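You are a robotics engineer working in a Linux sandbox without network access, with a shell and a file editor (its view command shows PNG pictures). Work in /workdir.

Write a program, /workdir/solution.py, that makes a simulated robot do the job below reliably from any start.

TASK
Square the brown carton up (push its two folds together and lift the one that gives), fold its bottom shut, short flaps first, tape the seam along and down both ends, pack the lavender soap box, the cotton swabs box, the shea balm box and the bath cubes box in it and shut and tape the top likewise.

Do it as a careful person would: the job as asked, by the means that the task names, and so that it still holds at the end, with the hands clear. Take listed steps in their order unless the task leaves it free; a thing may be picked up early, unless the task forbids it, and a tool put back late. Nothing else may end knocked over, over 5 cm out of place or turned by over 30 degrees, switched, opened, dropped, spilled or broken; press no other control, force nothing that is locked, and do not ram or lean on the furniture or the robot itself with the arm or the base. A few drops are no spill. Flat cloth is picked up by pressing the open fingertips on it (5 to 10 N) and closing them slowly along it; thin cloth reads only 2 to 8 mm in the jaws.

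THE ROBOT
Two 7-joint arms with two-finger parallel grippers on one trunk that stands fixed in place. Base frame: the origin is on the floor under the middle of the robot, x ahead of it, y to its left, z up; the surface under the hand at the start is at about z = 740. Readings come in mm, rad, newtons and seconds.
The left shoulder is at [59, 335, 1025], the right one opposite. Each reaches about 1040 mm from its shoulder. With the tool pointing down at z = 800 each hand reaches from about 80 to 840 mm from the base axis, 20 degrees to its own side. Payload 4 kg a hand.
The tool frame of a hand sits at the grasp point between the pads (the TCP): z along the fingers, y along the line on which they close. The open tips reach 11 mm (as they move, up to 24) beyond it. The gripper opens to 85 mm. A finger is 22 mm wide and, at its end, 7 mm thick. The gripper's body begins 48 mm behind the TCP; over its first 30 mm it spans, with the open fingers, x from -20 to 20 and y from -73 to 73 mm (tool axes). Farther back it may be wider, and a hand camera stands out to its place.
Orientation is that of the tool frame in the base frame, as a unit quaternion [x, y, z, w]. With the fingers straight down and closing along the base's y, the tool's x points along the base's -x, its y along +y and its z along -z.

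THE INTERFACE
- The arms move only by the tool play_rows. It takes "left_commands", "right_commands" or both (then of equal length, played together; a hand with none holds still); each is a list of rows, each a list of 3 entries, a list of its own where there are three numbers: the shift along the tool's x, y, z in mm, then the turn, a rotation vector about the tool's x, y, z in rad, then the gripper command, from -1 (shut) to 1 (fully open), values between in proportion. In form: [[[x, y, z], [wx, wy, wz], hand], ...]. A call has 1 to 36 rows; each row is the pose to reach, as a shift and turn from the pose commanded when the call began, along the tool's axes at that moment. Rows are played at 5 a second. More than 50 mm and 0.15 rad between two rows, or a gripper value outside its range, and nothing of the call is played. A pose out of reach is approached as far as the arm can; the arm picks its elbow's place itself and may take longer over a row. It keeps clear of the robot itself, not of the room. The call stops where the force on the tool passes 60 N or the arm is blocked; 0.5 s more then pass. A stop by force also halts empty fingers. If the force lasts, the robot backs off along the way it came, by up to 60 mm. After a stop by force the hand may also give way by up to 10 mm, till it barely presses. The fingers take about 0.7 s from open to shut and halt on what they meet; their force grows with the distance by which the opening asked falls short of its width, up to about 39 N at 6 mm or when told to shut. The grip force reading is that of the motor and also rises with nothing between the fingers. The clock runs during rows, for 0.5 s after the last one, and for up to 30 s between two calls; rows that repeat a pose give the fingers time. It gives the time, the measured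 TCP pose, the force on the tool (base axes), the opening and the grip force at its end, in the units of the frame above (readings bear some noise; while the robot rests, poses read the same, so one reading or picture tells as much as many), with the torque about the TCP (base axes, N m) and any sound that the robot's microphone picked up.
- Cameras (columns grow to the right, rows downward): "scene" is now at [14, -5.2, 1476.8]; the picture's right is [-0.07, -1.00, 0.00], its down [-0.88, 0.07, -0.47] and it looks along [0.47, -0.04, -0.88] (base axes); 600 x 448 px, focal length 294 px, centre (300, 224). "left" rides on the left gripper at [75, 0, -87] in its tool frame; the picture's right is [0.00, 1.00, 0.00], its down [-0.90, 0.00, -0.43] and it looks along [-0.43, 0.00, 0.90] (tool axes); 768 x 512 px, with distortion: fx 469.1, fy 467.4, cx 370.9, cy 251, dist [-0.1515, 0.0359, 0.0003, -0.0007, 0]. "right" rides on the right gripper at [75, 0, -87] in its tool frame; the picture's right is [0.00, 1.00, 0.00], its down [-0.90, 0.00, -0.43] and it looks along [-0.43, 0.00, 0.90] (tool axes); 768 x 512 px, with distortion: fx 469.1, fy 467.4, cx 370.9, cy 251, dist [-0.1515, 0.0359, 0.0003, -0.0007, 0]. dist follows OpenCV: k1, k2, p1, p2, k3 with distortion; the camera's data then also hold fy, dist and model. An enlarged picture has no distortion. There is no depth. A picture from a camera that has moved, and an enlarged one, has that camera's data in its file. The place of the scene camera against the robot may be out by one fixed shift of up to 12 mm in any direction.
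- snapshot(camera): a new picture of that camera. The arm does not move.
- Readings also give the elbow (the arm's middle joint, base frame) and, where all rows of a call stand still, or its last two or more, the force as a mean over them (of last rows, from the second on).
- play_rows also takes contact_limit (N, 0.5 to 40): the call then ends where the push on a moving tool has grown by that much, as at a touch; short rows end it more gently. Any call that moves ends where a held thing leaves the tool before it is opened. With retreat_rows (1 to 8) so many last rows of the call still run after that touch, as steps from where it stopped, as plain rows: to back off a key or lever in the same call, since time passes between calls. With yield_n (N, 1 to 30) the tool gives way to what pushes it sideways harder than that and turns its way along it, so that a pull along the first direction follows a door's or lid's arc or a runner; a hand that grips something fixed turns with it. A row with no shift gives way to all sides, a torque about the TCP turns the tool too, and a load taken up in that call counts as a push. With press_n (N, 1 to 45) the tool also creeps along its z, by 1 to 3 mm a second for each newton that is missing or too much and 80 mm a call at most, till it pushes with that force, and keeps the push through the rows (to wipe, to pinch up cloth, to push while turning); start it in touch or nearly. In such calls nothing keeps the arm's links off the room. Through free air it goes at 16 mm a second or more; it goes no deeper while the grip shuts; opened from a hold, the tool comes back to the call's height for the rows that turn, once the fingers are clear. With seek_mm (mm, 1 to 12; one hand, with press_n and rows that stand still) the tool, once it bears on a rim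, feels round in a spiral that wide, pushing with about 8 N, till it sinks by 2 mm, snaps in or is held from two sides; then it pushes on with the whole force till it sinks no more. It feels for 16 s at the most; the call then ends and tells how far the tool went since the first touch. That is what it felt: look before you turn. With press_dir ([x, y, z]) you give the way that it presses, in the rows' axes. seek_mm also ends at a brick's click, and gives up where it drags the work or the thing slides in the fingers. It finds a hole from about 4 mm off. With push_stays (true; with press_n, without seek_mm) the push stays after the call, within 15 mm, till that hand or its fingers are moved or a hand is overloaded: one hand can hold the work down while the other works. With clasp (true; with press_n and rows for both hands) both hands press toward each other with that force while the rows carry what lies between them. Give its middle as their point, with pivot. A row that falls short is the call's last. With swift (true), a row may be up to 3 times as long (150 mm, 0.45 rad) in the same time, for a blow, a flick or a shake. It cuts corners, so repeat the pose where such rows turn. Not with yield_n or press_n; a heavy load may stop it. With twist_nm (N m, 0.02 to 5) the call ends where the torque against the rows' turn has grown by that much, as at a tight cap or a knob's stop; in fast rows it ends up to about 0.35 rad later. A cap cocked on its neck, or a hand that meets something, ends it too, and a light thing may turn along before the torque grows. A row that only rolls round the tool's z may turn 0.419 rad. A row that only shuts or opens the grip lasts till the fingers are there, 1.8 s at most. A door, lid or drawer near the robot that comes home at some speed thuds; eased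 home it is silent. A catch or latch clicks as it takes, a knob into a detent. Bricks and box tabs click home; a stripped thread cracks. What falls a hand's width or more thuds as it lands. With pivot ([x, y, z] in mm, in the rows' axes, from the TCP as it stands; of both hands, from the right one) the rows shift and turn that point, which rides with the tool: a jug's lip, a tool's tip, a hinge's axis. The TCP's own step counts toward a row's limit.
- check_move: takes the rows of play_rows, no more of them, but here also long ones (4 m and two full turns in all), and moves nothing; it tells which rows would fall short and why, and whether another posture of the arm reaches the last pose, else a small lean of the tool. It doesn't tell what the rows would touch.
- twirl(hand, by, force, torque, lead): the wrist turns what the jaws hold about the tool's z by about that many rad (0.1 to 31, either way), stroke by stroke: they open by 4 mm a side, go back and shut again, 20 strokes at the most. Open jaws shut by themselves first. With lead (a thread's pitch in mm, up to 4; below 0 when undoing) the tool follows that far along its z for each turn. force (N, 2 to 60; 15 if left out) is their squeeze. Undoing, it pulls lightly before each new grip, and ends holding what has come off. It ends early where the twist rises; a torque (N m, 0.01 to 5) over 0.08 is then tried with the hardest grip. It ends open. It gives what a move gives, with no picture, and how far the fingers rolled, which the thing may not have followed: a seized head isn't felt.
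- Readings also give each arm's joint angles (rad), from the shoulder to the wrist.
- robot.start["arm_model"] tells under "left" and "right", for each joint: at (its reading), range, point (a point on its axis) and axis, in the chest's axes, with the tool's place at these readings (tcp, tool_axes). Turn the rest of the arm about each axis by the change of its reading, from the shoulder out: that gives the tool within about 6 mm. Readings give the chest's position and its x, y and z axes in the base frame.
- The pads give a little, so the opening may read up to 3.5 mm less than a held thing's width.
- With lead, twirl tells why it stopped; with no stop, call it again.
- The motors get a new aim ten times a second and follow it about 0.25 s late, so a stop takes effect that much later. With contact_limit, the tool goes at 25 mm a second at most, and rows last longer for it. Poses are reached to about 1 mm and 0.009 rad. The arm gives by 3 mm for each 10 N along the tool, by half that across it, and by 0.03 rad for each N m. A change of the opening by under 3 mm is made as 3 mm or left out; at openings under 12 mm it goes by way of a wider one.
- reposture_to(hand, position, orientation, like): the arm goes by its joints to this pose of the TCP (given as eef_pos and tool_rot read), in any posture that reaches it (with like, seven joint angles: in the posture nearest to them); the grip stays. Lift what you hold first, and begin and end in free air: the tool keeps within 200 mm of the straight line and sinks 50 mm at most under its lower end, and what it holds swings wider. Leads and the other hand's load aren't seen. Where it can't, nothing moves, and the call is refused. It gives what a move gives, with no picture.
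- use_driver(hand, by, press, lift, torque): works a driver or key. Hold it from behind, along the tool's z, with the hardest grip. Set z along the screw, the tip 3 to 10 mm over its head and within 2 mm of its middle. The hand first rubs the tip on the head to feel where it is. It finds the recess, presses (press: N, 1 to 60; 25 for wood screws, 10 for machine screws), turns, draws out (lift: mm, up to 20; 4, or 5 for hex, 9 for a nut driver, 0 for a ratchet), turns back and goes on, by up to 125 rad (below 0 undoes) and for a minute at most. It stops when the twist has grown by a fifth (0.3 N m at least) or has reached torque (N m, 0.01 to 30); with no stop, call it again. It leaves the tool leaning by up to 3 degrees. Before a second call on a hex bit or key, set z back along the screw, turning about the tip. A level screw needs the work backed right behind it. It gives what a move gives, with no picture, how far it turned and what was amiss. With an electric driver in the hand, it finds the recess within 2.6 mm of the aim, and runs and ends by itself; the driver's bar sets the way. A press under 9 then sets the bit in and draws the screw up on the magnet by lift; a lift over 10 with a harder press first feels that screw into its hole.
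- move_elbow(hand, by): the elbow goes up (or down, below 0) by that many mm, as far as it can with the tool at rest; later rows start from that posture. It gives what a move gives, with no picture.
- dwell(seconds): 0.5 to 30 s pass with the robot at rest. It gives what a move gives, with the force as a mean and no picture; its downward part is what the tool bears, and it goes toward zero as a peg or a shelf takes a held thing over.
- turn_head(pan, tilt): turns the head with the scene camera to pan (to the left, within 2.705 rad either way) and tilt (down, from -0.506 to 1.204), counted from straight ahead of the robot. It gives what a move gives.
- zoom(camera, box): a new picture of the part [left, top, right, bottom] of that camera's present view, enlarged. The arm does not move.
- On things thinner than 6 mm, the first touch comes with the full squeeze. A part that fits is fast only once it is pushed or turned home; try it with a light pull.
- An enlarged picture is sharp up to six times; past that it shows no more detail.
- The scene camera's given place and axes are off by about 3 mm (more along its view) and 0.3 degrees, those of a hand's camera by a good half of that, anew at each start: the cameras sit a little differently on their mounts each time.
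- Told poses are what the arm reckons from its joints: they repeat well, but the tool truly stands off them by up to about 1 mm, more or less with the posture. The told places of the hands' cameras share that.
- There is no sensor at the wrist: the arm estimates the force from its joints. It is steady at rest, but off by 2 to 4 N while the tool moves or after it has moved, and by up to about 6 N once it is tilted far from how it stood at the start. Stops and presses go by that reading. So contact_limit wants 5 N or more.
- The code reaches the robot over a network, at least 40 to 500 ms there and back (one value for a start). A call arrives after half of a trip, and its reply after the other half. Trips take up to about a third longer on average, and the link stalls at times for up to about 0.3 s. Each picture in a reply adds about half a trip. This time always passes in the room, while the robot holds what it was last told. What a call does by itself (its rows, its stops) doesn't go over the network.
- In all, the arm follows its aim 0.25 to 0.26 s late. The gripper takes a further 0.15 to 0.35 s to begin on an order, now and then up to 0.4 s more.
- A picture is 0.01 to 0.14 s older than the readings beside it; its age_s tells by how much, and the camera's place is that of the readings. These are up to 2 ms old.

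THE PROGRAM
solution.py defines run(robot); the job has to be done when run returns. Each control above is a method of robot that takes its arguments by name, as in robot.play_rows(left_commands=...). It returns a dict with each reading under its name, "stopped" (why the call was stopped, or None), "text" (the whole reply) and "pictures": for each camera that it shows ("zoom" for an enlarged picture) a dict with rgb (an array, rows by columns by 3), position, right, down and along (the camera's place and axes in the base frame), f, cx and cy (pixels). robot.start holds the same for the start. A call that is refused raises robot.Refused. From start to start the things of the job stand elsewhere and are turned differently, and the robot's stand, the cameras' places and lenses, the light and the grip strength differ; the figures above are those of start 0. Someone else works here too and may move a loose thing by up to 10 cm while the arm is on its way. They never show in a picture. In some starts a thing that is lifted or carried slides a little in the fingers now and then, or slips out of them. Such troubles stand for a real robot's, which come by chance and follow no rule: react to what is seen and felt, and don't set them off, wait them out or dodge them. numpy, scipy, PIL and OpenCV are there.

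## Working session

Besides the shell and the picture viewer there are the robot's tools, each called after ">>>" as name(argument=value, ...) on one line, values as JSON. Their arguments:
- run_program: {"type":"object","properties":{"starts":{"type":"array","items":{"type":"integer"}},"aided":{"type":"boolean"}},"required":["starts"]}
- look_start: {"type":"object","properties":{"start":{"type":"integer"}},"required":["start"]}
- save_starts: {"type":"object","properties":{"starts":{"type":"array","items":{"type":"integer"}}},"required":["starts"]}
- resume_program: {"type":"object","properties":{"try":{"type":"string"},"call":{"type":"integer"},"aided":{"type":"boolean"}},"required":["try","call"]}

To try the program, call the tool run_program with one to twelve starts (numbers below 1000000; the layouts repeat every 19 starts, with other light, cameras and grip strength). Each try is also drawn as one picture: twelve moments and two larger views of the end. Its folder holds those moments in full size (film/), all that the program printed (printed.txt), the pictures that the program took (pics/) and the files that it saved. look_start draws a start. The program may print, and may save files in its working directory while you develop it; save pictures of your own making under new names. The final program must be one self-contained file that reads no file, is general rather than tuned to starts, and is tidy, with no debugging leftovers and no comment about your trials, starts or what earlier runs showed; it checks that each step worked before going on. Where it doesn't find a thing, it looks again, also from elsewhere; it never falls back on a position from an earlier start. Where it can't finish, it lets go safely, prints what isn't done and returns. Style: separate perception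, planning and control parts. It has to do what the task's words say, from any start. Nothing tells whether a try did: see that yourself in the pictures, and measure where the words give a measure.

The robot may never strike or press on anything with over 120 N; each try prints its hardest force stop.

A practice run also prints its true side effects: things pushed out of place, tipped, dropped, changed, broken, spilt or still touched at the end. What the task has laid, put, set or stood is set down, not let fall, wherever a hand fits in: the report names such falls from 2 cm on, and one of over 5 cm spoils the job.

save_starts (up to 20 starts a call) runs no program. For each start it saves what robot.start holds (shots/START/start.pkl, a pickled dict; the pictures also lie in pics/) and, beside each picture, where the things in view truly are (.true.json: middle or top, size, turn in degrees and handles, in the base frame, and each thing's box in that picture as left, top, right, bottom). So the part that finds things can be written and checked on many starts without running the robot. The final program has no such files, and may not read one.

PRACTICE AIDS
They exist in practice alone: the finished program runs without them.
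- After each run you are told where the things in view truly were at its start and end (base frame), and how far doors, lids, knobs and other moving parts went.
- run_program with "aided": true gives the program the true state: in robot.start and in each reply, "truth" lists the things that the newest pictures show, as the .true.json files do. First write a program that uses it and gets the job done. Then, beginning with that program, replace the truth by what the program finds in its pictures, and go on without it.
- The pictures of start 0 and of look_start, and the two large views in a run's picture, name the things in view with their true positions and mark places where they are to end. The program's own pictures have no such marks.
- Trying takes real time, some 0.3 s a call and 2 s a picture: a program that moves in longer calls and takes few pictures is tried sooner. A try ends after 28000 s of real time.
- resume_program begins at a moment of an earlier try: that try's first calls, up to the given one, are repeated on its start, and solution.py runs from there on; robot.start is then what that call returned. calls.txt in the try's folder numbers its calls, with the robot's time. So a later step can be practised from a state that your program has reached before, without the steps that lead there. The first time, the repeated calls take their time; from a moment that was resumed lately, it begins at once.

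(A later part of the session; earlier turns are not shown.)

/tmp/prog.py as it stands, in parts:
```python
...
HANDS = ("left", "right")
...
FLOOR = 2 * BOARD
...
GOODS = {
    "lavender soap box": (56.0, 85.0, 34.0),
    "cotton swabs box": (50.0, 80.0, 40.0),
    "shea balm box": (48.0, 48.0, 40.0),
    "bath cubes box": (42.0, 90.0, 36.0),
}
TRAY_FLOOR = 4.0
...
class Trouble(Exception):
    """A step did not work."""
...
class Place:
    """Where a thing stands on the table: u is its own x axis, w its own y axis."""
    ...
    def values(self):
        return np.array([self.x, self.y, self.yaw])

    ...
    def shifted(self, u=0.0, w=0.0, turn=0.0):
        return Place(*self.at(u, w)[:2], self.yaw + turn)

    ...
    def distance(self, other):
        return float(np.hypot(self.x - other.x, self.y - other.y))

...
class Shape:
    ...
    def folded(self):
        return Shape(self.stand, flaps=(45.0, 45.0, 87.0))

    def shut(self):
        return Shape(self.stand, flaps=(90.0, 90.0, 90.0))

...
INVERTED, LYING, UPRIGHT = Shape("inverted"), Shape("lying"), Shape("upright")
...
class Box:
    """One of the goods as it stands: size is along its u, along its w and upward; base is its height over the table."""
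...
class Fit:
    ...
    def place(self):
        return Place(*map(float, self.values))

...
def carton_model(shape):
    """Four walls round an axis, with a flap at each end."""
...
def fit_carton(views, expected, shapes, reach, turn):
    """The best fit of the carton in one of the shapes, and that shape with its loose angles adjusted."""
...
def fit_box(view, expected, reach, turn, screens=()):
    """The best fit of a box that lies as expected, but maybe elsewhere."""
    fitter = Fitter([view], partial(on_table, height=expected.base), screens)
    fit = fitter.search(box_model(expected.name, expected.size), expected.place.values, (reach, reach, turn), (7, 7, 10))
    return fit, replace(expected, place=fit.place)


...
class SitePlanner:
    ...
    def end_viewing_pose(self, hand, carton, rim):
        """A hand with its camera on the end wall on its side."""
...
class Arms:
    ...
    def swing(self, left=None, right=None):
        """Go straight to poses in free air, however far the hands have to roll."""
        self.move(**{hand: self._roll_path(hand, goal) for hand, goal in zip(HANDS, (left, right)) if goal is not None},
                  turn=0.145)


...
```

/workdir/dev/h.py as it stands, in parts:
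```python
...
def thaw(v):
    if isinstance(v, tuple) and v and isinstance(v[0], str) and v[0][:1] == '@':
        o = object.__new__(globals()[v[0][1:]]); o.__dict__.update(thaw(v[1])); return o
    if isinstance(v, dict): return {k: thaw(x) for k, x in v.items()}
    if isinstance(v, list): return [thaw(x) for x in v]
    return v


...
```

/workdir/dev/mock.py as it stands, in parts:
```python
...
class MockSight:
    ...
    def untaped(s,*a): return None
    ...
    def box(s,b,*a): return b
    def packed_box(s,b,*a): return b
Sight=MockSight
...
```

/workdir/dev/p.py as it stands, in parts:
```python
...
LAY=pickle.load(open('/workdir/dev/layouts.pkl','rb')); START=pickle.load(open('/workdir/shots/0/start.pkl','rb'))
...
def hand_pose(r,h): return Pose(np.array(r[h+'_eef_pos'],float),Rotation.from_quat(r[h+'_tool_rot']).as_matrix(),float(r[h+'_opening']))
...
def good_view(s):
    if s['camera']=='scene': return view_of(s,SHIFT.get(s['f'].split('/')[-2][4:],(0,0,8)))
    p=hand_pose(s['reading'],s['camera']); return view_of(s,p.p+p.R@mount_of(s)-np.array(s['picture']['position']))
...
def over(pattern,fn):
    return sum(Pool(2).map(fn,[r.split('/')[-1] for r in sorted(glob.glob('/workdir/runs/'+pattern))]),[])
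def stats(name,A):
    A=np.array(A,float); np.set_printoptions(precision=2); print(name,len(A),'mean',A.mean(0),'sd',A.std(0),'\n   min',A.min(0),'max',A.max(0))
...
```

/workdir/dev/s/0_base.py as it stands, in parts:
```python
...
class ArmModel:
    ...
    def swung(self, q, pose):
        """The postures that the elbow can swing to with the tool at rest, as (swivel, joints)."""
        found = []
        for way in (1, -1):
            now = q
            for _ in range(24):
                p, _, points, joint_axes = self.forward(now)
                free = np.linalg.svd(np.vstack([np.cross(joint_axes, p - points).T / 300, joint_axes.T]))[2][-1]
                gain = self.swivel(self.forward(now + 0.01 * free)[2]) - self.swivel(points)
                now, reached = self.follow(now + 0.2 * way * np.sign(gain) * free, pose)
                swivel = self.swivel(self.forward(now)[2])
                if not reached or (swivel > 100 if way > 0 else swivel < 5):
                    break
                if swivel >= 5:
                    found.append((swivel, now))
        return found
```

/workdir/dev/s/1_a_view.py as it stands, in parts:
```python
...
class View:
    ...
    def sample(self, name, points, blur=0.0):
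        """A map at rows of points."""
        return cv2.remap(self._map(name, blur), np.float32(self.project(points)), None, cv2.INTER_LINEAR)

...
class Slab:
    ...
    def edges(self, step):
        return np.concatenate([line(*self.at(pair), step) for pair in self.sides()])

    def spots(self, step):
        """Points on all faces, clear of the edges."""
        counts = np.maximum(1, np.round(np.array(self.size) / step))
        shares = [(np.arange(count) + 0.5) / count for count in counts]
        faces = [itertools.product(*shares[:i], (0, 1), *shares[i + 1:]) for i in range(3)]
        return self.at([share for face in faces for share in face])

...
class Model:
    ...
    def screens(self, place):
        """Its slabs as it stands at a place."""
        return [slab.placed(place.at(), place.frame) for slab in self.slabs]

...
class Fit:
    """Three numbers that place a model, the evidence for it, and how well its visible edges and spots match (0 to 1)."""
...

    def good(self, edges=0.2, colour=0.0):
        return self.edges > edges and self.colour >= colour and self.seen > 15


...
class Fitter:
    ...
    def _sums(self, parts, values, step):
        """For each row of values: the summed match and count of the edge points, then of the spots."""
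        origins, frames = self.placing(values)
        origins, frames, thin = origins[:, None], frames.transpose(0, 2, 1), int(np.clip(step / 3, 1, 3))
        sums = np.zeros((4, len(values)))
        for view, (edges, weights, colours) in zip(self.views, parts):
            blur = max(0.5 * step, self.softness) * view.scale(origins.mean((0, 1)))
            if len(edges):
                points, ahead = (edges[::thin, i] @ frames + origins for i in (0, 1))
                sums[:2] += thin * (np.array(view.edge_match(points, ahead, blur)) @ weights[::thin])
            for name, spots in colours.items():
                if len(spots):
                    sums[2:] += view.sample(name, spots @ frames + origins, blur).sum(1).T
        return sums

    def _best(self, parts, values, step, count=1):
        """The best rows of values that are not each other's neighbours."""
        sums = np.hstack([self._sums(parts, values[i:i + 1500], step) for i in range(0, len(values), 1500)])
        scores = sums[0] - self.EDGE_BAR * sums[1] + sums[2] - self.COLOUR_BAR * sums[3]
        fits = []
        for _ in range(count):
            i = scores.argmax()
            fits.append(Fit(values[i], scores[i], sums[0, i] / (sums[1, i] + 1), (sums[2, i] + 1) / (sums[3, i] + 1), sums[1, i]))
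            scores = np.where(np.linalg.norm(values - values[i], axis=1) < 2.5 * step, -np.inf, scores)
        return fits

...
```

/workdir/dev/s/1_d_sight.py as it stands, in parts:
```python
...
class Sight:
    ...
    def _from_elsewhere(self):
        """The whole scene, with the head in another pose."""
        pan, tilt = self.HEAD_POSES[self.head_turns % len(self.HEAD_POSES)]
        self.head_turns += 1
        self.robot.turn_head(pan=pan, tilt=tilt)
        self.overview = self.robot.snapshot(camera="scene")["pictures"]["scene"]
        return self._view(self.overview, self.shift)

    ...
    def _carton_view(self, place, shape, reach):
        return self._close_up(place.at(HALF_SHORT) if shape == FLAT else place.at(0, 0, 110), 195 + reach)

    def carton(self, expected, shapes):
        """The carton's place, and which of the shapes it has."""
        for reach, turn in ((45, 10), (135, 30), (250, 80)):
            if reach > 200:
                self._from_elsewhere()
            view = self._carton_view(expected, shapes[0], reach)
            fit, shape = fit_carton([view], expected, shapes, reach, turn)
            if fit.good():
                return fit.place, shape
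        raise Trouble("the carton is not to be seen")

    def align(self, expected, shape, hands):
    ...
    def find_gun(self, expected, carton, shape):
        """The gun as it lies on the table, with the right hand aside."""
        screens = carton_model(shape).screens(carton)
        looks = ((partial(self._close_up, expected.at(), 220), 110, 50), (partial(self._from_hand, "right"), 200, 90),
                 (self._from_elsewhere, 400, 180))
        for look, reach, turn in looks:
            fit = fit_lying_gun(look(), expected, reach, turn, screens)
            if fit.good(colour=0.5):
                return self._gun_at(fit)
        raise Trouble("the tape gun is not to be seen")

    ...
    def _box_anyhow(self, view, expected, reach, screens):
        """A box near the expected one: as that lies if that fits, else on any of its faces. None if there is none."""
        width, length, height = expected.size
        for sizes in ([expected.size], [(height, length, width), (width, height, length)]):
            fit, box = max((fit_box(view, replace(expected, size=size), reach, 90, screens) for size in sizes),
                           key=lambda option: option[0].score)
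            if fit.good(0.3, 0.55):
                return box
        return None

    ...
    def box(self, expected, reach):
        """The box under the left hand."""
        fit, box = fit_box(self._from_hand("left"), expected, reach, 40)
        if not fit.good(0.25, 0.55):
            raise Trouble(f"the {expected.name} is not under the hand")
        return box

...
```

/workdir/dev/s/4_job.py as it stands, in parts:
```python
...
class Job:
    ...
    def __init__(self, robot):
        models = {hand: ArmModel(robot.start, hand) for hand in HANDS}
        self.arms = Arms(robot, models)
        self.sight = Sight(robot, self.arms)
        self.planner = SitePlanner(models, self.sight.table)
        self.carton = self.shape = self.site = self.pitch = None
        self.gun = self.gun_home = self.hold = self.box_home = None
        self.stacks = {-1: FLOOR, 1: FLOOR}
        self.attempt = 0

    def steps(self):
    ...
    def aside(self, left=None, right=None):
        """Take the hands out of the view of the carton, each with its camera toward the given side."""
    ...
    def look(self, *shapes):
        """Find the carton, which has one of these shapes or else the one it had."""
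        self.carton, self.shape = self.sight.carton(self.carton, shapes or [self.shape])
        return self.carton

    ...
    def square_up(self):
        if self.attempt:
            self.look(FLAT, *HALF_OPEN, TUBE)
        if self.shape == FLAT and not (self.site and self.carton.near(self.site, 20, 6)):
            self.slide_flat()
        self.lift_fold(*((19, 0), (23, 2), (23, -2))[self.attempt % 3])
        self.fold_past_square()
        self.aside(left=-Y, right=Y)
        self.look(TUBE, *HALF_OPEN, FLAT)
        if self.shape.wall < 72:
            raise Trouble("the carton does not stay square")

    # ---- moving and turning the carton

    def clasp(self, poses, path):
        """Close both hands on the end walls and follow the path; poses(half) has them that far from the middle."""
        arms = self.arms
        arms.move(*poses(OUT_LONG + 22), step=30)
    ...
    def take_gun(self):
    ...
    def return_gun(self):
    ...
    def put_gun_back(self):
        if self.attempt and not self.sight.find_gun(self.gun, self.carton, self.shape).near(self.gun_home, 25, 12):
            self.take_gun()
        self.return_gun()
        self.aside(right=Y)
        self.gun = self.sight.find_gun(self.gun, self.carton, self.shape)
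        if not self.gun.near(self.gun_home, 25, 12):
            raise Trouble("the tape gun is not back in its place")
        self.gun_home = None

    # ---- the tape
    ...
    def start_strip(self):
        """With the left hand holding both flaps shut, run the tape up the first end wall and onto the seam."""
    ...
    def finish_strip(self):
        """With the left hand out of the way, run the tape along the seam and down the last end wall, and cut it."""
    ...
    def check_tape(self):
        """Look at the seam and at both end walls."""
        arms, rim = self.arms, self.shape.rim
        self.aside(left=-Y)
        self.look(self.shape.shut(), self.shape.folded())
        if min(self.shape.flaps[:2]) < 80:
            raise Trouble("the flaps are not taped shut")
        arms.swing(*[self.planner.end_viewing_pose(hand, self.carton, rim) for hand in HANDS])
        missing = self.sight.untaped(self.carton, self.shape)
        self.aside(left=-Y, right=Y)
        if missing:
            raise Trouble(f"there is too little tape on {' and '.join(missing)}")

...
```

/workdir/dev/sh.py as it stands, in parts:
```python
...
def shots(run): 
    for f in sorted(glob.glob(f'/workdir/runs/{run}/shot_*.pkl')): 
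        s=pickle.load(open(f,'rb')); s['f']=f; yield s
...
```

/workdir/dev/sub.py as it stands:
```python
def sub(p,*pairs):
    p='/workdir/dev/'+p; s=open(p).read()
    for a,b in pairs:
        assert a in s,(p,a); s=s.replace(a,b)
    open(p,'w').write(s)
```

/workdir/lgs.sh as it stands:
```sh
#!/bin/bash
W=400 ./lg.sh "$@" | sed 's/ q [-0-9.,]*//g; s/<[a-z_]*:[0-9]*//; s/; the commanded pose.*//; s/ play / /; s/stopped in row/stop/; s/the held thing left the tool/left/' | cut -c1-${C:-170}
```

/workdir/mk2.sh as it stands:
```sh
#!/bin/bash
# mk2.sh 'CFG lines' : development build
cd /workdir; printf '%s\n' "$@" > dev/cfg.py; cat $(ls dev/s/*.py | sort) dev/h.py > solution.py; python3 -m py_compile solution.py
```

View /workdir/runs/058_start12/film/04_119s.png

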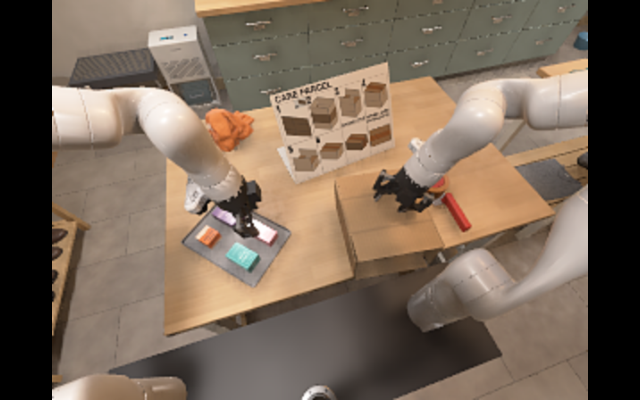

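```bash
cd /workdir; grep -h 'square_up.* tube .* off' runs/0[45]*/printed.txt | sed 's/.*tube/tube/' | awk '{gsub(/[\[\]]/," "); print int($4/10)*10}' | sort -n | uniq -c; grep 'square_up.* tube .* off' runs/0[45]*/printed.txt | awk '{l=$0; sub(/.*off/,"",l); gsub(/[\[\]]/," ",l); split(l,a," "); if (a[1]>45) print}'; grep -h 'fold_past_square:18[12][06]' runs/058_*/log.txt | grep -v 'left the\|repo\|move' | sed 's/ q [-0-9.,]*//g' | sed 's/|l[^|]*|/|/' | cut -c1-200
```

```text
      5 0
      1 10
      6 20
      1 30
27 82s play fold_past_square:1816<square_up:1833 |r 493,-228,907 e 0.1,1.6,6.9 F -5,-5,14 op 70.3/9
30 92s play fold_past_square:1820<square_up:1833 |r 501,-143,859 e 6.8,-1.1,14.5 F 2,-7,30 op 73.8/21
30 95s play fold_past_square:1816<square_up:1833 |r 422,-216,906 e -0.3,1.9,6.1 F -5,-3,13 op 73.2/8
33 105s play fold_past_square:1820<square_up:1833 |r 438,-132,854 e 5.0,-1.8,9.1 F 2,-5,22 op 84.4/8
32 92s play fold_past_square:1816<square_up:1833 |r 314,-278,906 e 0.1,1.0,6.0 F -4,-3,15 op 70.4/11
38 112s play fold_past_square:1820<square_up:1833 |r 330,-188,853 e 5.7,3.5,8.5 F 12,0,28 op 76.8/10
31 101s play fold_past_square:1816<square_up:1833 |r 410,-207,906 e 0.2,1.0,5.7 F -5,-2,15 op 71.7/7
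34 111s play fold_past_square:1820<square_up:1833 |r 416,-119,853 e 6.7,1.4,8.8 F 7,-1,20 op 83.2/11
28 83s play fold_past_square:1816<square_up:1833 |r 363,-277,906 e -1.1,1.1,6.0 F -6,-0,19 op 71.1/8
31 92s play fold_past_square:1820<square_up:1833 |r 380,-192,857 e 5.9,-1.5,13.0 F 4,-10,36 op 77.5/25
28 86s play fold_past_square:1816<square_up:1833 |r 383,-348,906 e -0.7,1.9,5.8 F -5,-2,14 op 73.6/7
31 94s play fold_past_square:1820<square_up:1833 |r 399,-264,854 e 5.2,-2.5,9.7 F 4,-7,29 op 84.4/8
```

```bash
cd /workdir; export OMP_NUM_THREADS=1 OPENBLAS_NUM_THREADS=1; cat dev/p.py | head -70; cat dev/m9.py
```

```text
"""offline perception helpers"""
import os,sys,pickle,glob,time
os.environ['OMP_NUM_THREADS']=os.environ['OPENBLAS_NUM_THREADS']='1'
src=''.join(open(f'/workdir/dev/s/{f}').read() for f in sorted(os.listdir('/workdir/dev/s')) if f.endswith('.py'))
open('/tmp/prog.py','w').write(src); exec(compile(src,'/tmp/prog.py','exec'))
_h=open('/workdir/dev/h.py').read(); exec(_h[_h.index('def true_carton'):_h.index('class TruthSight')]); exec(_h[_h.index('KINDS = '):_h.index('def run(')])
sys.path.insert(0,'/workdir/dev'); from sh import shots,montage
cv2.setNumThreads(1); np.set_printoptions(precision=1,suppress=True,linewidth=200)
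LAY=pickle.load(open('/workdir/dev/layouts.pkl','rb')); START=pickle.load(open('/workdir/shots/0/start.pkl','rb'))
def V(p): return np.array([p.x,p.y,p.yaw])
def draw(view,model,origin,frame,k=1,col=(0,255,0),im=None):
    if im is None: im=cv2.resize(np.uint8(view.rgb),None,fx=k,fy=k,interpolation=cv2.INTER_CUBIC)
    m=model.seen_from(frame.T@(view.position-origin))
    for p in (view.project(m[0][:,0]@frame.T+origin)+.5)*k-.5: cv2.circle(im,tuple(np.int32(np.round(p*8))),8,col,-1,cv2.LINE_AA,3)
    for n,s in m[2].items():
        for p in (view.project(s@frame.T+origin)+.5)*k-.5: cv2.circle(im,tuple(np.int32(np.round(p*8))),10,(0,0,255),-1,cv2.LINE_AA,3)
    return im

MOD={h:ArmModel(START,h) for h in HANDS}
def hand_pose(r,h): return Pose(np.array(r[h+'_eef_pos'],float),Rotation.from_quat(r[h+'_tool_rot']).as_matrix(),float(r[h+'_opening']))
def hulls_of(s): return [x for h in HANDS for x in arm_hulls(MOD[h].forward(np.array(s['reading'][h+'_joint angles']))[2],hand_pose(s['reading'],h))]
def view_of(s,shift=(0,0,0)): return View(s['picture'],shift,hulls_of(s))
def masked(v): return np.uint8(v.rgb*(0.55+0.45*v.clear[...,None])+(1-v.clear[...,None])*[0,0,90])
def rect(view,origin,frame,z,x0,x1,y0,y1,k=3,model=None,gain=1.0):
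    xs,ys=np.meshgrid(np.arange(x0,x1,1/k),np.arange(y1,y0,-1/k))
    P=origin+np.dstack([xs,ys,0*xs+z])@frame.T
    im=np.uint8(np.clip(gain*cv2.remap(view.rgb,np.float32(view.project(P)),None,cv2.INTER_CUBIC),0,255))
    for x in range(x0//10*10+10,x1,10): cv2.line(im,(int((x-x0)*k),0),(int((x-x0)*k),8),(0,255,0)); x%20 or cv2.putText(im,str(x),(int((x-x0)*k)-10,20),0,0.35,(0,255,0))
    for y in range(y0//20*20+20,y1,20): cv2.line(im,(0,int((y1-y)*k)),(8,int((y1-y)*k)),(0,255,0)); cv2.putText(im,str(y),(10,int((y1-y)*k)+4),0,0.35,(0,255,0))
    if model is not None:
        eye=frame.T@(view.position-origin); E=model.seen_from(eye)[0][:,0]; E=eye+(E-eye)*((z-eye[2])/(E[:,2:]-eye[2]))
        for p in E: cv2.circle(im,(int((p[0]-x0)*k*8),int((y1-p[1])*k*8)),8,(0,255,255),-1,cv2.LINE_AA,3)
    return im
_M={}
def mount_of(s):
    k=int(s['f'].split('start')[1].split('/')[0]); h=s['camera']
    if (k,h) not in _M:
        f=f'/workdir/shots/{k}/start.pkl'
        if os.path.exists(f): st=pickle.load(open(f,'rb')); _M[k,h]=camera_mount(st['pictures'][h],hand_pose(st,h))
        else: _M[k,h]=HAND_CAMERA
    return _M[k,h]
SHIFT={'start0': (-5.2,-5.1,16.5), 'start7': (1.9,-4.4,10.9), 'start1': (-3.6,-0.5,13.6), 'start10': (-4.5,1.5,8.0), 'start12': (3.0,-2.1,10.4), 'start16': (-2.2,-1.0,8.1), 'start17': (6.5,7,1.8), 'start18': (4.5,-1.0,5.0), 'start2': (-0.1,3.6,9.4), 'start26': (0.1,-7.4,6.5), 'start8': (1.2,-5.5,12.0)}
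def good_view(s):
    if s['camera']=='scene': return view_of(s,SHIFT.get(s['f'].split('/')[-2][4:],(0,0,8)))
    p=hand_pose(s['reading'],s['camera']); return view_of(s,p.p+p.R@mount_of(s)-np.array(s['picture']['position']))
from multiprocessing import Pool
def over(pattern,fn):
    return sum(Pool(2).map(fn,[r.split('/')[-1] for r in sorted(glob.glob('/workdir/runs/'+pattern))]),[])
def stats(name,A):
    A=np.array(A,float); np.set_printoptions(precision=2); print(name,len(A),'mean',A.mean(0),'sd',A.std(0),'\n   min',A.min(0),'max',A.max(0))
def true_hold(s):
    t=s['truth']['red tape gun']; m=hand_pose(s['reading'],'right'); c,h=m.R.T@(t['centre']-m.p),m.R.T@(t['handles'][0]-m.p)
    tilt=np.degrees(np.arctan2((c-h)[2],(c-h)[0])); R=leaning(-X,tilt,X); p=-R@c; p[1]=GUN_GRIP[1]; return GunHold(p,R),m
def shot(r,n): s=pickle.load(open(f'/workdir/runs/{r}/shot_{n:03d}.pkl','rb')); s['f']=f'/workdir/runs/{r}/x'; return s
exec(open('/workdir/dev/p.py').read())
exec(sys.argv[2] if len(sys.argv)>2 else '')
def one(r):
    out=[]; L=LAY[int(r.split('start')[1])%19]; tray=Place(*L['tray'][0][:2],L['tray'][1]); carton=None
    for s in shots(r):
        tag=s['tag'][0]
        if tag=='find_box': carton=thaw(s['tag'][2])
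        if tag not in('find_box','box') and not (tag=='survey' and s['picture']['f']>400 and abs(s['picture']['cx']-300)>0 and View(s['picture']).sample('black',tray.at()[None,None])[0,0,1]>0.9): continue
        v=good_view(s)
        for name in ([s['tag'][1]] if tag!='survey' else GOODS):
            t=s['truth'].get(name); t0=time.time()
            if not t: continue
            true=Place(*t['centre'][:2],t['yaw']); screens=[x.placed(carton.at(),carton.frame) for x in carton_model(UPRIGHT).slabs] if carton else []
            if tag=='box':
                exp=thaw(s['tag'][2]); kind='in' if exp.base>5 else 'hand'; f,b=fit_box(v,exp,105 if kind=='hand' else 35,40 if kind=='hand' else 20,screens if kind=='in' else ())
            else: kind='scene'; f,b=fit_box(v,Box(name,tray,GOODS[name],TRAY_FLOOR),160,90)
            d=true.frame.T@(f.place.at()-true.at())
            out.append((r,s['n'],kind,name[:4],d[0],d[1],wrap(f.place.yaw-true.yaw,90 if name[0]=='s' else 180),f.edges,f.colour,f.score,time.time()-t0))
    return out
R=over(sys.argv[1],one)
for tag in('scene','hand','in'): stats(tag,[x[4:] for x in R if x[2]==tag])
for x in [x for x in R if max(abs(x[4]),abs(x[5]))>4 or abs(x[6])>3 or x[8]<0.4][:24]: print(x[:4],np.array(x[4:]))
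```

```bash
cd /workdir; export OMP_NUM_THREADS=1 OPENBLAS_NUM_THREADS=1; cat > dev/m13.py <<'E'
exec(open('/workdir/dev/p.py').read())
def one(r):
    out=[]
    for s in shots(r):
        if s['tag'][0]!='box': continue
        exp=thaw(s['tag'][1]) if not isinstance(s['tag'][1],str) else thaw(s['tag'][2])
        if exp.base>5: continue
        v=good_view(s); near=hand_pose(s['reading'],'left').p[2]<800; reach=35 if near else 105
        f,b=fit_box(v,exp,reach,40); out.append((r,s['n'],'near' if near else 'hover',exp.name[:4],f.edges,f.colour))
        if s['n']%3==0:
            other=[n for n in GOODS if n!=exp.name][s['n']%2]
            for lab,e in (('wrong',replace(exp,name=other,size=GOODS[other])),('beside',replace(exp,place=exp.place.shifted(0,-reach-70)))):
                f,b=fit_box(v,e,reach,40); t=s['truth'].get(e.name)
                if not t or b.place.distance(Place(*t['centre'][:2],0))>6: out.append((r,s['n'],lab,e.name[:4],f.edges,f.colour))
    return out
R=over('05[68]_*',one)
for k in('hover','near','wrong','beside'):
    A=np.array([x[4:] for x in R if x[2]==k]); stats(k,np.c_[A,A.sum(1)])
print(sorted([(round(x[4],2),round(x[5],2),x[2],x[3]) for x in R if x[2] in('wrong','beside')],key=lambda x:-x[1])[:12])
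print(sorted([(round(x[4],2),round(x[5],2),x[2],x[3]) for x in R if x[2] in('hover','near')],key=lambda x:x[1])[:6])
E
python3 dev/m13.py 2>&1 | sed 's/np.float64//g'
```

```text
hover 120 mean [0.5 0.9 1.4] sd [0.08 0.06 0.1 ] 
   min [0.34 0.72 1.13] max [0.65 0.99 1.6 ]
near 25 mean [0.32 0.9  1.22] sd [0.08 0.05 0.1 ] 
   min [0.19 0.83 1.03] max [0.44 0.98 1.4 ]
wrong 34 mean [0.32 0.62 0.94] sd [0.08 0.06 0.08] 
   min [0.02 0.53 0.8 ] max [0.48 0.87 1.19]
beside 40 mean [0.28 0.77 1.05] sd [0.15 0.11 0.17] 
   min [0.01 0.57 0.76] max [0.61 0.99 1.6 ]
[((0.61), (0.99), 'beside', 'lave'), ((0.2), (0.99), 'beside', 'cott'), ((0.04), (0.95), 'beside', 'bath'), ((0.05), (0.94), 'beside', 'bath'), ((0.48), (0.94), 'beside', 'lave'), ((0.01), (0.94), 'beside', 'bath'), ((0.46), (0.89), 'beside', 'cott'), ((0.3), (0.87), 'beside', 'shea'), ((0.02), (0.87), 'wrong', 'cott'), ((0.08), (0.84), 'beside', 'shea'), ((0.01), (0.83), 'beside', 'lave'), ((0.06), (0.83), 'beside', 'bath')]
[((0.42), (0.72), 'hover', 'lave'), ((0.56), (0.75), 'hover', 'shea'), ((0.59), (0.76), 'hover', 'shea'), ((0.47), (0.76), 'hover', 'shea'), ((0.44), (0.76), 'hover', 'shea'), ((0.46), (0.77), 'hover', 'shea')]
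```

```bash
cd /workdir; export OMP_NUM_THREADS=1 OPENBLAS_NUM_THREADS=1; cp -r dev/s dev/s_ctx6; cd dev; python3 - <<'E'
exec(open('sub.py').read())
sub('s/1_a_view.py',
('''        """For each row of values: the summed match and count of the edge points, then of the spots."""''',
 '''        """For each row of values: the summed match and count of the edge points, the spots on the thing, and those beside it."""'''),
('sums = np.zeros((4, len(values)))','sums = np.zeros((3, 2, len(values)))'),
('sums[:2] += thin *','sums[0] += thin *'),
('sums[2:] += view.sample(name,','sums[1 + name.startswith("not ")] += view.sample(name,'),
('''        sums = np.hstack([self._sums(parts, values[i:i + 1500], step) for i in range(0, len(values), 1500)])
        scores = sums[0] - self.EDGE_BAR * sums[1] + sums[2] - self.COLOUR_BAR * sums[3]
''','''        edges, on, beside = np.dstack([self._sums(parts, values[i:i + 1500], step) for i in range(0, len(values), 1500)])
        scores = (1, -self.EDGE_BAR) @ edges + (1, -self.COLOUR_BAR) @ (on + beside)
'''),
('''Fit(values[i], scores[i], sums[0, i] / (sums[1, i] + 1), (sums[2, i] + 1) / (sums[3, i] + 1), sums[1, i])''',
 '''Fit(values[i], scores[i], edges[0, i] / (edges[1, i] + 1), on[0, i] / (on[1, i] + 1), edges[1, i])'''),
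)
E
cd ..; cat > dev/m13.py <<'E'
exec(open('/workdir/dev/p.py').read())
def one(r):
    out=[]; L=LAY[int(r.split('start')[1])%19]; tray=Place(*L['tray'][0][:2],L['tray'][1]); carton=None
    for s in shots(r):
        tag=s['tag'][0]; screens=()
        if tag=='find_box': carton=thaw(s['tag'][2]); name=s['tag'][1]
        if tag=='goods': carton=thaw(s['tag'][2]); name=s['tag'][1][0]
        if tag in('find_box','goods'): exp=Box(name,tray,GOODS[name],TRAY_FLOOR); kind,reach='scene',170
        elif tag in('box','packed_box'):
            exp=thaw(s['tag'][1]) if not isinstance(s['tag'][1],str) else thaw(s['tag'][2])
            near=hand_pose(s['reading'],'left').p[2]<800; kind,reach=('in',45) if exp.base>5 else ('near',35) if near else ('hover',105)
        else: continue
        if kind in('scene','in'): screens=carton_model(UPRIGHT).screens(carton)
        v=good_view(s); f,b=fit_box(v,exp,reach,90 if screens else 40,screens); out.append((r,s['n'],kind,exp.name[:4],f.edges,f.colour))
        if s['n']%2==0 or kind=='scene':
            names=list(GOODS); i=names.index(exp.name); others=names[i+1:] if kind=='in' else names[:i] if kind=='scene' else names[:i]+names[i+1:]
            if not others: continue
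            other=others[s['n']//2%len(others)]; e=replace(exp,name=other,size=GOODS[other])
            f,b=fit_box(v,e,reach,90 if screens else 40,screens); t=s['truth'].get(e.name)
            if not t or b.place.distance(Place(*t['centre'][:2],0))>15: out.append((r,s['n'],'x'+kind,e.name[:4],f.edges,f.colour))
    return out
R=over('05[568]_*',one)
for k in('hover','near','scene','in'):
  for x in('','x'):
    A=np.array([y[4:] for y in R if y[2]==x+k]); stats(x+k,A)
print(sorted([(round(x[4],2),round(x[5],2),*x[:4]) for x in R if x[2][0]=='x'],key=lambda x:-x[1])[:10])
print(sorted([(round(x[4],2),round(x[5],2),*x[:4]) for x in R if x[2][0]!='x'],key=lambda x:x[1])[:10])
E
python3 dev/m13.py 2>&1 | sed 's/np.float64//g'
```

```text
hover 138 mean [0.5  0.77] sd [0.08 0.17] 
   min [0.34 0.34] max [0.65 0.98]
xhover 38 mean [0.31 0.19] sd [0.06 0.16] 
   min [0.16 0.  ] max [0.45 0.75]
near 25 mean [0.32 0.77] sd [0.08 0.14] 
   min [0.19 0.56] max [0.44 0.96]
xnear 8 mean [0.31 0.  ] sd [0.05 0.01] 
   min [0.23 0.  ] max [0.36 0.03]
scene 67 mean [0.53 0.7 ] sd [0.05 0.2 ] 
   min [0.42 0.3 ] max [0.62 0.94]
xscene 46 mean [0.29 0.18] sd [0.05 0.05] 
   min [0.16 0.05] max [0.36 0.28]
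in 57 mean [0.62 0.76] sd [0.04 0.13] 
   min [0.51 0.54] max [0.69 0.96]
xin 25 mean [0.33 0.12] sd [0.08 0.12] 
   min [0.15 0.  ] max [0.46 0.35]
[((0.24), (0.75), '058_start0', 190, 'xhover', 'bath'), ((0.16), (0.58), '056_start8', 310, 'xhover', 'bath'), ((0.37), (0.39), '058_start26', 236, 'xhover', 'shea'), ((0.25), (0.36), '056_start2', 250, 'xhover', 'shea'), ((0.23), (0.35), '056_start16', 256, 'xin', 'bath'), ((0.24), (0.34), '056_start10', 250, 'xhover', 'shea'), ((0.27), (0.34), '056_start2', 248, 'xhover', 'cott'), ((0.28), (0.33), '056_start12', 240, 'xhover', 'lave'), ((0.15), (0.31), '055_start7', 218, 'xin', 'shea'), ((0.35), (0.31), '056_start10', 248, 'xhover', 'cott')]
[((0.57), (0.3), '056_start12', 238, 'scene', 'shea'), ((0.56), (0.34), '056_start26', 265, 'hover', 'shea'), ((0.52), (0.35), '058_start1', 233, 'scene', 'shea'), ((0.54), (0.36), '055_start0', 206, 'scene', 'lave'), ((0.55), (0.36), '058_start8', 231, 'scene', 'shea'), ((0.54), (0.37), '056_start8', 306, 'scene', 'shea'), ((0.52), (0.37), '058_start0', 199, 'scene', 'lave'), ((0.55), (0.37), '058_start26', 257, 'hover', 'shea'), ((0.61), (0.38), '055_start0', 244, 'hover', 'shea'), ((0.44), (0.38), '058_start1', 237, 'hover', 'shea')]
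```

```bash
cd /workdir/dev; python3 - <<'E'
exec(open('sub.py').read())
sub('s/1_a_view.py',
('''    def good(self, edges=0.2, colour=0.0):
        return self.edges > edges and self.colour >= colour and self.seen > 15
''','''    def good(self, edges=0.2, together=0.0):
        """Whether enough is in view, and the edges, alone and together with the colour, match better than this."""
        return self.seen > 15 and self.edges > edges and self.edges + self.colour > together
'''))
s=open('s/1_d_sight.py').read().replace('good(colour=0.5)','good(together=0.9)'); open('s/1_d_sight.py','w').write(s)
sub('s/1_d_sight.py',
('fit.good(0.3, 0.55)','fit.good(0.3, 0.75)'),
('fit.good(0.25, 0.55)','fit.good(0.1, 0.62)'),
('''        for reach, turn in ((45, 10), (135, 30), (250, 80)):
            if reach > 200:
                self._from_elsewhere()
            view = self._carton_view(expected, shapes[0], reach)
            fit, shape = fit_carton([view], expected, shapes, reach, turn)
            if fit.good():
                return fit.place, shape
        raise Trouble("the carton is not to be seen")
''','''        found = []
        for reach, turn in ((45, 10), (135, 30), (250, 80)):
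            if reach > 200:
                self._from_elsewhere()
            found.append(fit_carton([self._carton_view(expected, shapes[0], reach)], expected, shapes, reach, turn))
            if found[-1][0].good(0.28):
                break
        fit, shape = max(found, key=lambda option: option[0].edges)
        if not fit.good():
            raise Trouble("the carton is not to be seen")
        return fit.place, shape
'''))
sub('s/4_job.py',
('''        self.stacks = {-1: FLOOR, 1: FLOOR}
''','''        self.stacks = {-1: FLOOR, 1: FLOOR}
        self.strip_laid = False
'''),
('''        self.aside(left=-Y)
        self.look(self.shape.shut(), self.shape.folded())
        if min(self.shape.flaps[:2]) < 80:
            raise Trouble("the flaps are not taped shut")
        arms.swing(*[self.planner.end_viewing_pose(hand, self.carton, rim) for hand in HANDS])
        missing = self.sight.untaped(self.carton, self.shape)
        self.aside(left=-Y, right=Y)
        if missing:
''','''        self.aside(left=-Y, right=Y)
        self.look(self.shape.shut(), self.shape.folded())
        missing = ["the flaps"]
        if min(self.shape.flaps[:2]) > 80:
            arms.swing(*[self.planner.end_viewing_pose(hand, self.carton, rim) for hand in HANDS])
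            missing = self.sight.untaped(self.carton, self.shape)
            self.aside(left=-Y, right=Y)
        self.strip_laid = False
        if missing:
'''),
('''        self.take_gun()
        self.look(self.shape.folded(), self.shape.shut())
        self.start_strip()
        self.finish_strip()
        self.return_gun()
        self.aside(right=Y)
        self.check_tape()
''','''        if not self.strip_laid:
            self.take_gun()
            self.look(self.shape.folded(), self.shape.shut())
            self.start_strip()
            self.finish_strip()
            self.strip_laid = True
            self.return_gun()
        self.check_tape()
'''))
E
cd ..; cat dev/mock.py | head -60
```

```text
"""offline: kinematic mock of the robot; usage mock.py [layouts] [-v]"""
import pickle,sys,os,time
src=''.join(open(f'/workdir/dev/s/{f}').read() for f in sorted(os.listdir('/workdir/dev/s')) if f.endswith('.py'))
exec(compile(src,'prog','exec')); exec(open('/workdir/dev/table_truth.py').read())
np.set_printoptions(precision=2,suppress=True,linewidth=200)
LAY=pickle.load(open('/workdir/dev/layouts.pkl','rb'))
def hand_balls(gap):
    t=tip_length(gap); h=gap/2+3; k=63+10*gap/85
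    B=[((0,s*h,z),8) for s in (-1,1) for z in (t-8,t-22)]+[((0,s*(k-16),z),16) for s in (-1,1) for z in (-50,-75)]+[((0,s*(h+k-14)/2,-22),13) for s in (-1,1)]
    B+=[((0,0,-65),20),((0,0,-132),38),((0,0,-180),42),((0,0,-240),42),((80,0,-97),20),((-40,0,-100),17),((55,30,-148),22),((55,-30,-148),22)]
    return np.array([b[0] for b in B],float),np.array([b[1] for b in B],float)
GB=np.array([(38+28*np.cos(a),10.5+28*np.sin(a),0,27) for a in np.arange(8)*np.pi/4]+[(x,-16.5,0,16) for x in (-135,-105,-75,-45)]+[(142.5,-48.5,z,12) for z in (-15,0,15)]+[(110,-30,z,12) for z in (-15,15)])
def boxd(P,pl,hu,hw,h0,h1):
    d=(P-pl.at(0,0,(h0+h1)/2))@pl.frame; q=np.abs(d)-[hu,hw,(h1-h0)/2]
class Mock:
    class Refused(Exception): pass
    def __init__(s,n):
        s.start=pickle.load(open(f'/workdir/shots/{n}/start.pkl','rb')); s.L=LAY[n]; s.table=truth_table(s.L)
        s.M={h:ArmModel(s.start,h) for h in HANDS}; s.q={h:np.array(s.start[h+'_joint angles']) for h in HANDS}
        s.c={h:Pose(np.array(s.start[h+'_eef_pos']),Rotation.from_quat(s.start[h+'_tool_rot']).as_matrix(),85.) for h in HANDS}
        s.worst={}; s.calls=0; s.elb=0; s.rows=0; s.hold=None; s.shape='flat'; s.job=None; s.log=[]
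    def where(s):
        f=sys._getframe(); o=[]
        while f:
            if f.f_code.co_filename=='prog' and isinstance(f.f_locals.get('self'),Job) and f.f_code.co_name not in('<lambda>',): o.append(f'{f.f_code.co_name}:{f.f_lineno}')
            f=f.f_back
        return '<'.join(o[:2])
    def flag(s,k,v,lim,w):
        if v<lim: s.worst[(k,w)]=min(s.worst.get((k,w),1e9),v)
    def check(s,w,free):
        B={}
        for h in HANDS:
            p,R,P,_=s.M[h].forward(s.q[h]); b,r=hand_balls(s.c[h].gap); b=p+b@R.T
            arm=np.array([P[1]+(P[3]-P[1])*f for f in np.linspace(0,1,9)]+[P[3]+(P[5]-P[3])*f for f in np.linspace(0,1,7)[1:]])
            nb=len(b)
            if h=='right' and s.hold:
                o,G=s.hold.gun(Pose(p,R,0)); b=np.vstack([b,o+GB[:,:3]@G.T]); r=np.r_[r,GB[:,3]]
            B[h]=(np.vstack([b,arm]),np.r_[r,[47]*len(arm)]); Q,rr=B[h]; t=h[0]
            m=np.minimum(s.q[h]-s.M[h].low,s.M[h].high-s.q[h]); s.flag(f'{t} j{m.argmin()+1}',m.min(),0.08,w)
            s.flag(t+' leaflet',(s.table.leaflet_distance(Q)-rr).min(),18,w)
            s.flag(t+' table',(Q[4:nb,2]-r[4:nb]-TABLE).min(),5,w)
            s.flag(t+' chest',(np.hypot(np.maximum(0,Q[:,0]-170),np.maximum(0,Q[:,2]-897))+np.maximum(0,np.abs(Q[:,1])-420)-rr).min(),15,w)
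            s.flag(t+' column',(np.hypot(Q[:,0]+10,Q[:,1])-40-rr).min(),15,w)
            own=np.vstack([arm[:9],P[1]-65*Z]); s.flag(t+' own',(np.linalg.norm(b[:,None]-own[None],axis=2)-r[:,None]-47).min(),15,w)
            tr=Place(*s.L['tray'][0][:2],s.L['tray'][1])
            if 'pack' not in w and 'box' not in w:
                s.flag(t+' tray',(boxd(b,tr,100,140,0,12)-r).min(),4,w); s.flag(t+' goods',(boxd(b,tr,80,120,0,44)-r).min(),8,w)
            if not s.hold and 'gun' not in w:
                g=Place(*s.L['gun']); G=g.at(0,0,29)+GB[:,:3]@g.frame.T
                s.flag(t+' gun',(np.linalg.norm(b[:,None]-G[None],axis=2)-r[:,None]-GB[:,3]).min(),6,w)
            if free and s.job.carton and free in (h,'both'):
                sh=s.shape; H={'flat':10,'open':157,'inverted open':253,'inverted folded':232,'inverted':181,'lying':157,'upright open':181,'upright folded':160,'upright':108}[sh]
                s.flag(t+' carton '+sh,(boxd(b,s.job.carton,113.5,126 if sh in('open','lying','flat') else 78.5,0,H)-r).min(),8,w)
        (a,ra),(b,rb)=B['left'],B['right']
        D=np.linalg.norm(a[:,None]-b[None],axis=2)-ra[:,None]-rb; i,j=np.unravel_index(D.argmin(),D.shape)
        N=['tip']*4+['link']*6+['body','cyl','cyl2','cyl3','cam','block','bar','bar']; A=['upper']*9+['fore']*6
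        s.flag('arms '+(N+A)[i]+'-'+(N+(['roll']*8+['butt']*4+['nose']*5 if s.hold else [])+A)[j],D.min(),10,w)
    def reading(s,text=''):
        d=dict(stopped=None,text=text,time_s=0)
```

```bash
cd /workdir; ./mk2.sh TO=99 TRUE=False ATTEMPTS=4
```

```text
(no output)
```

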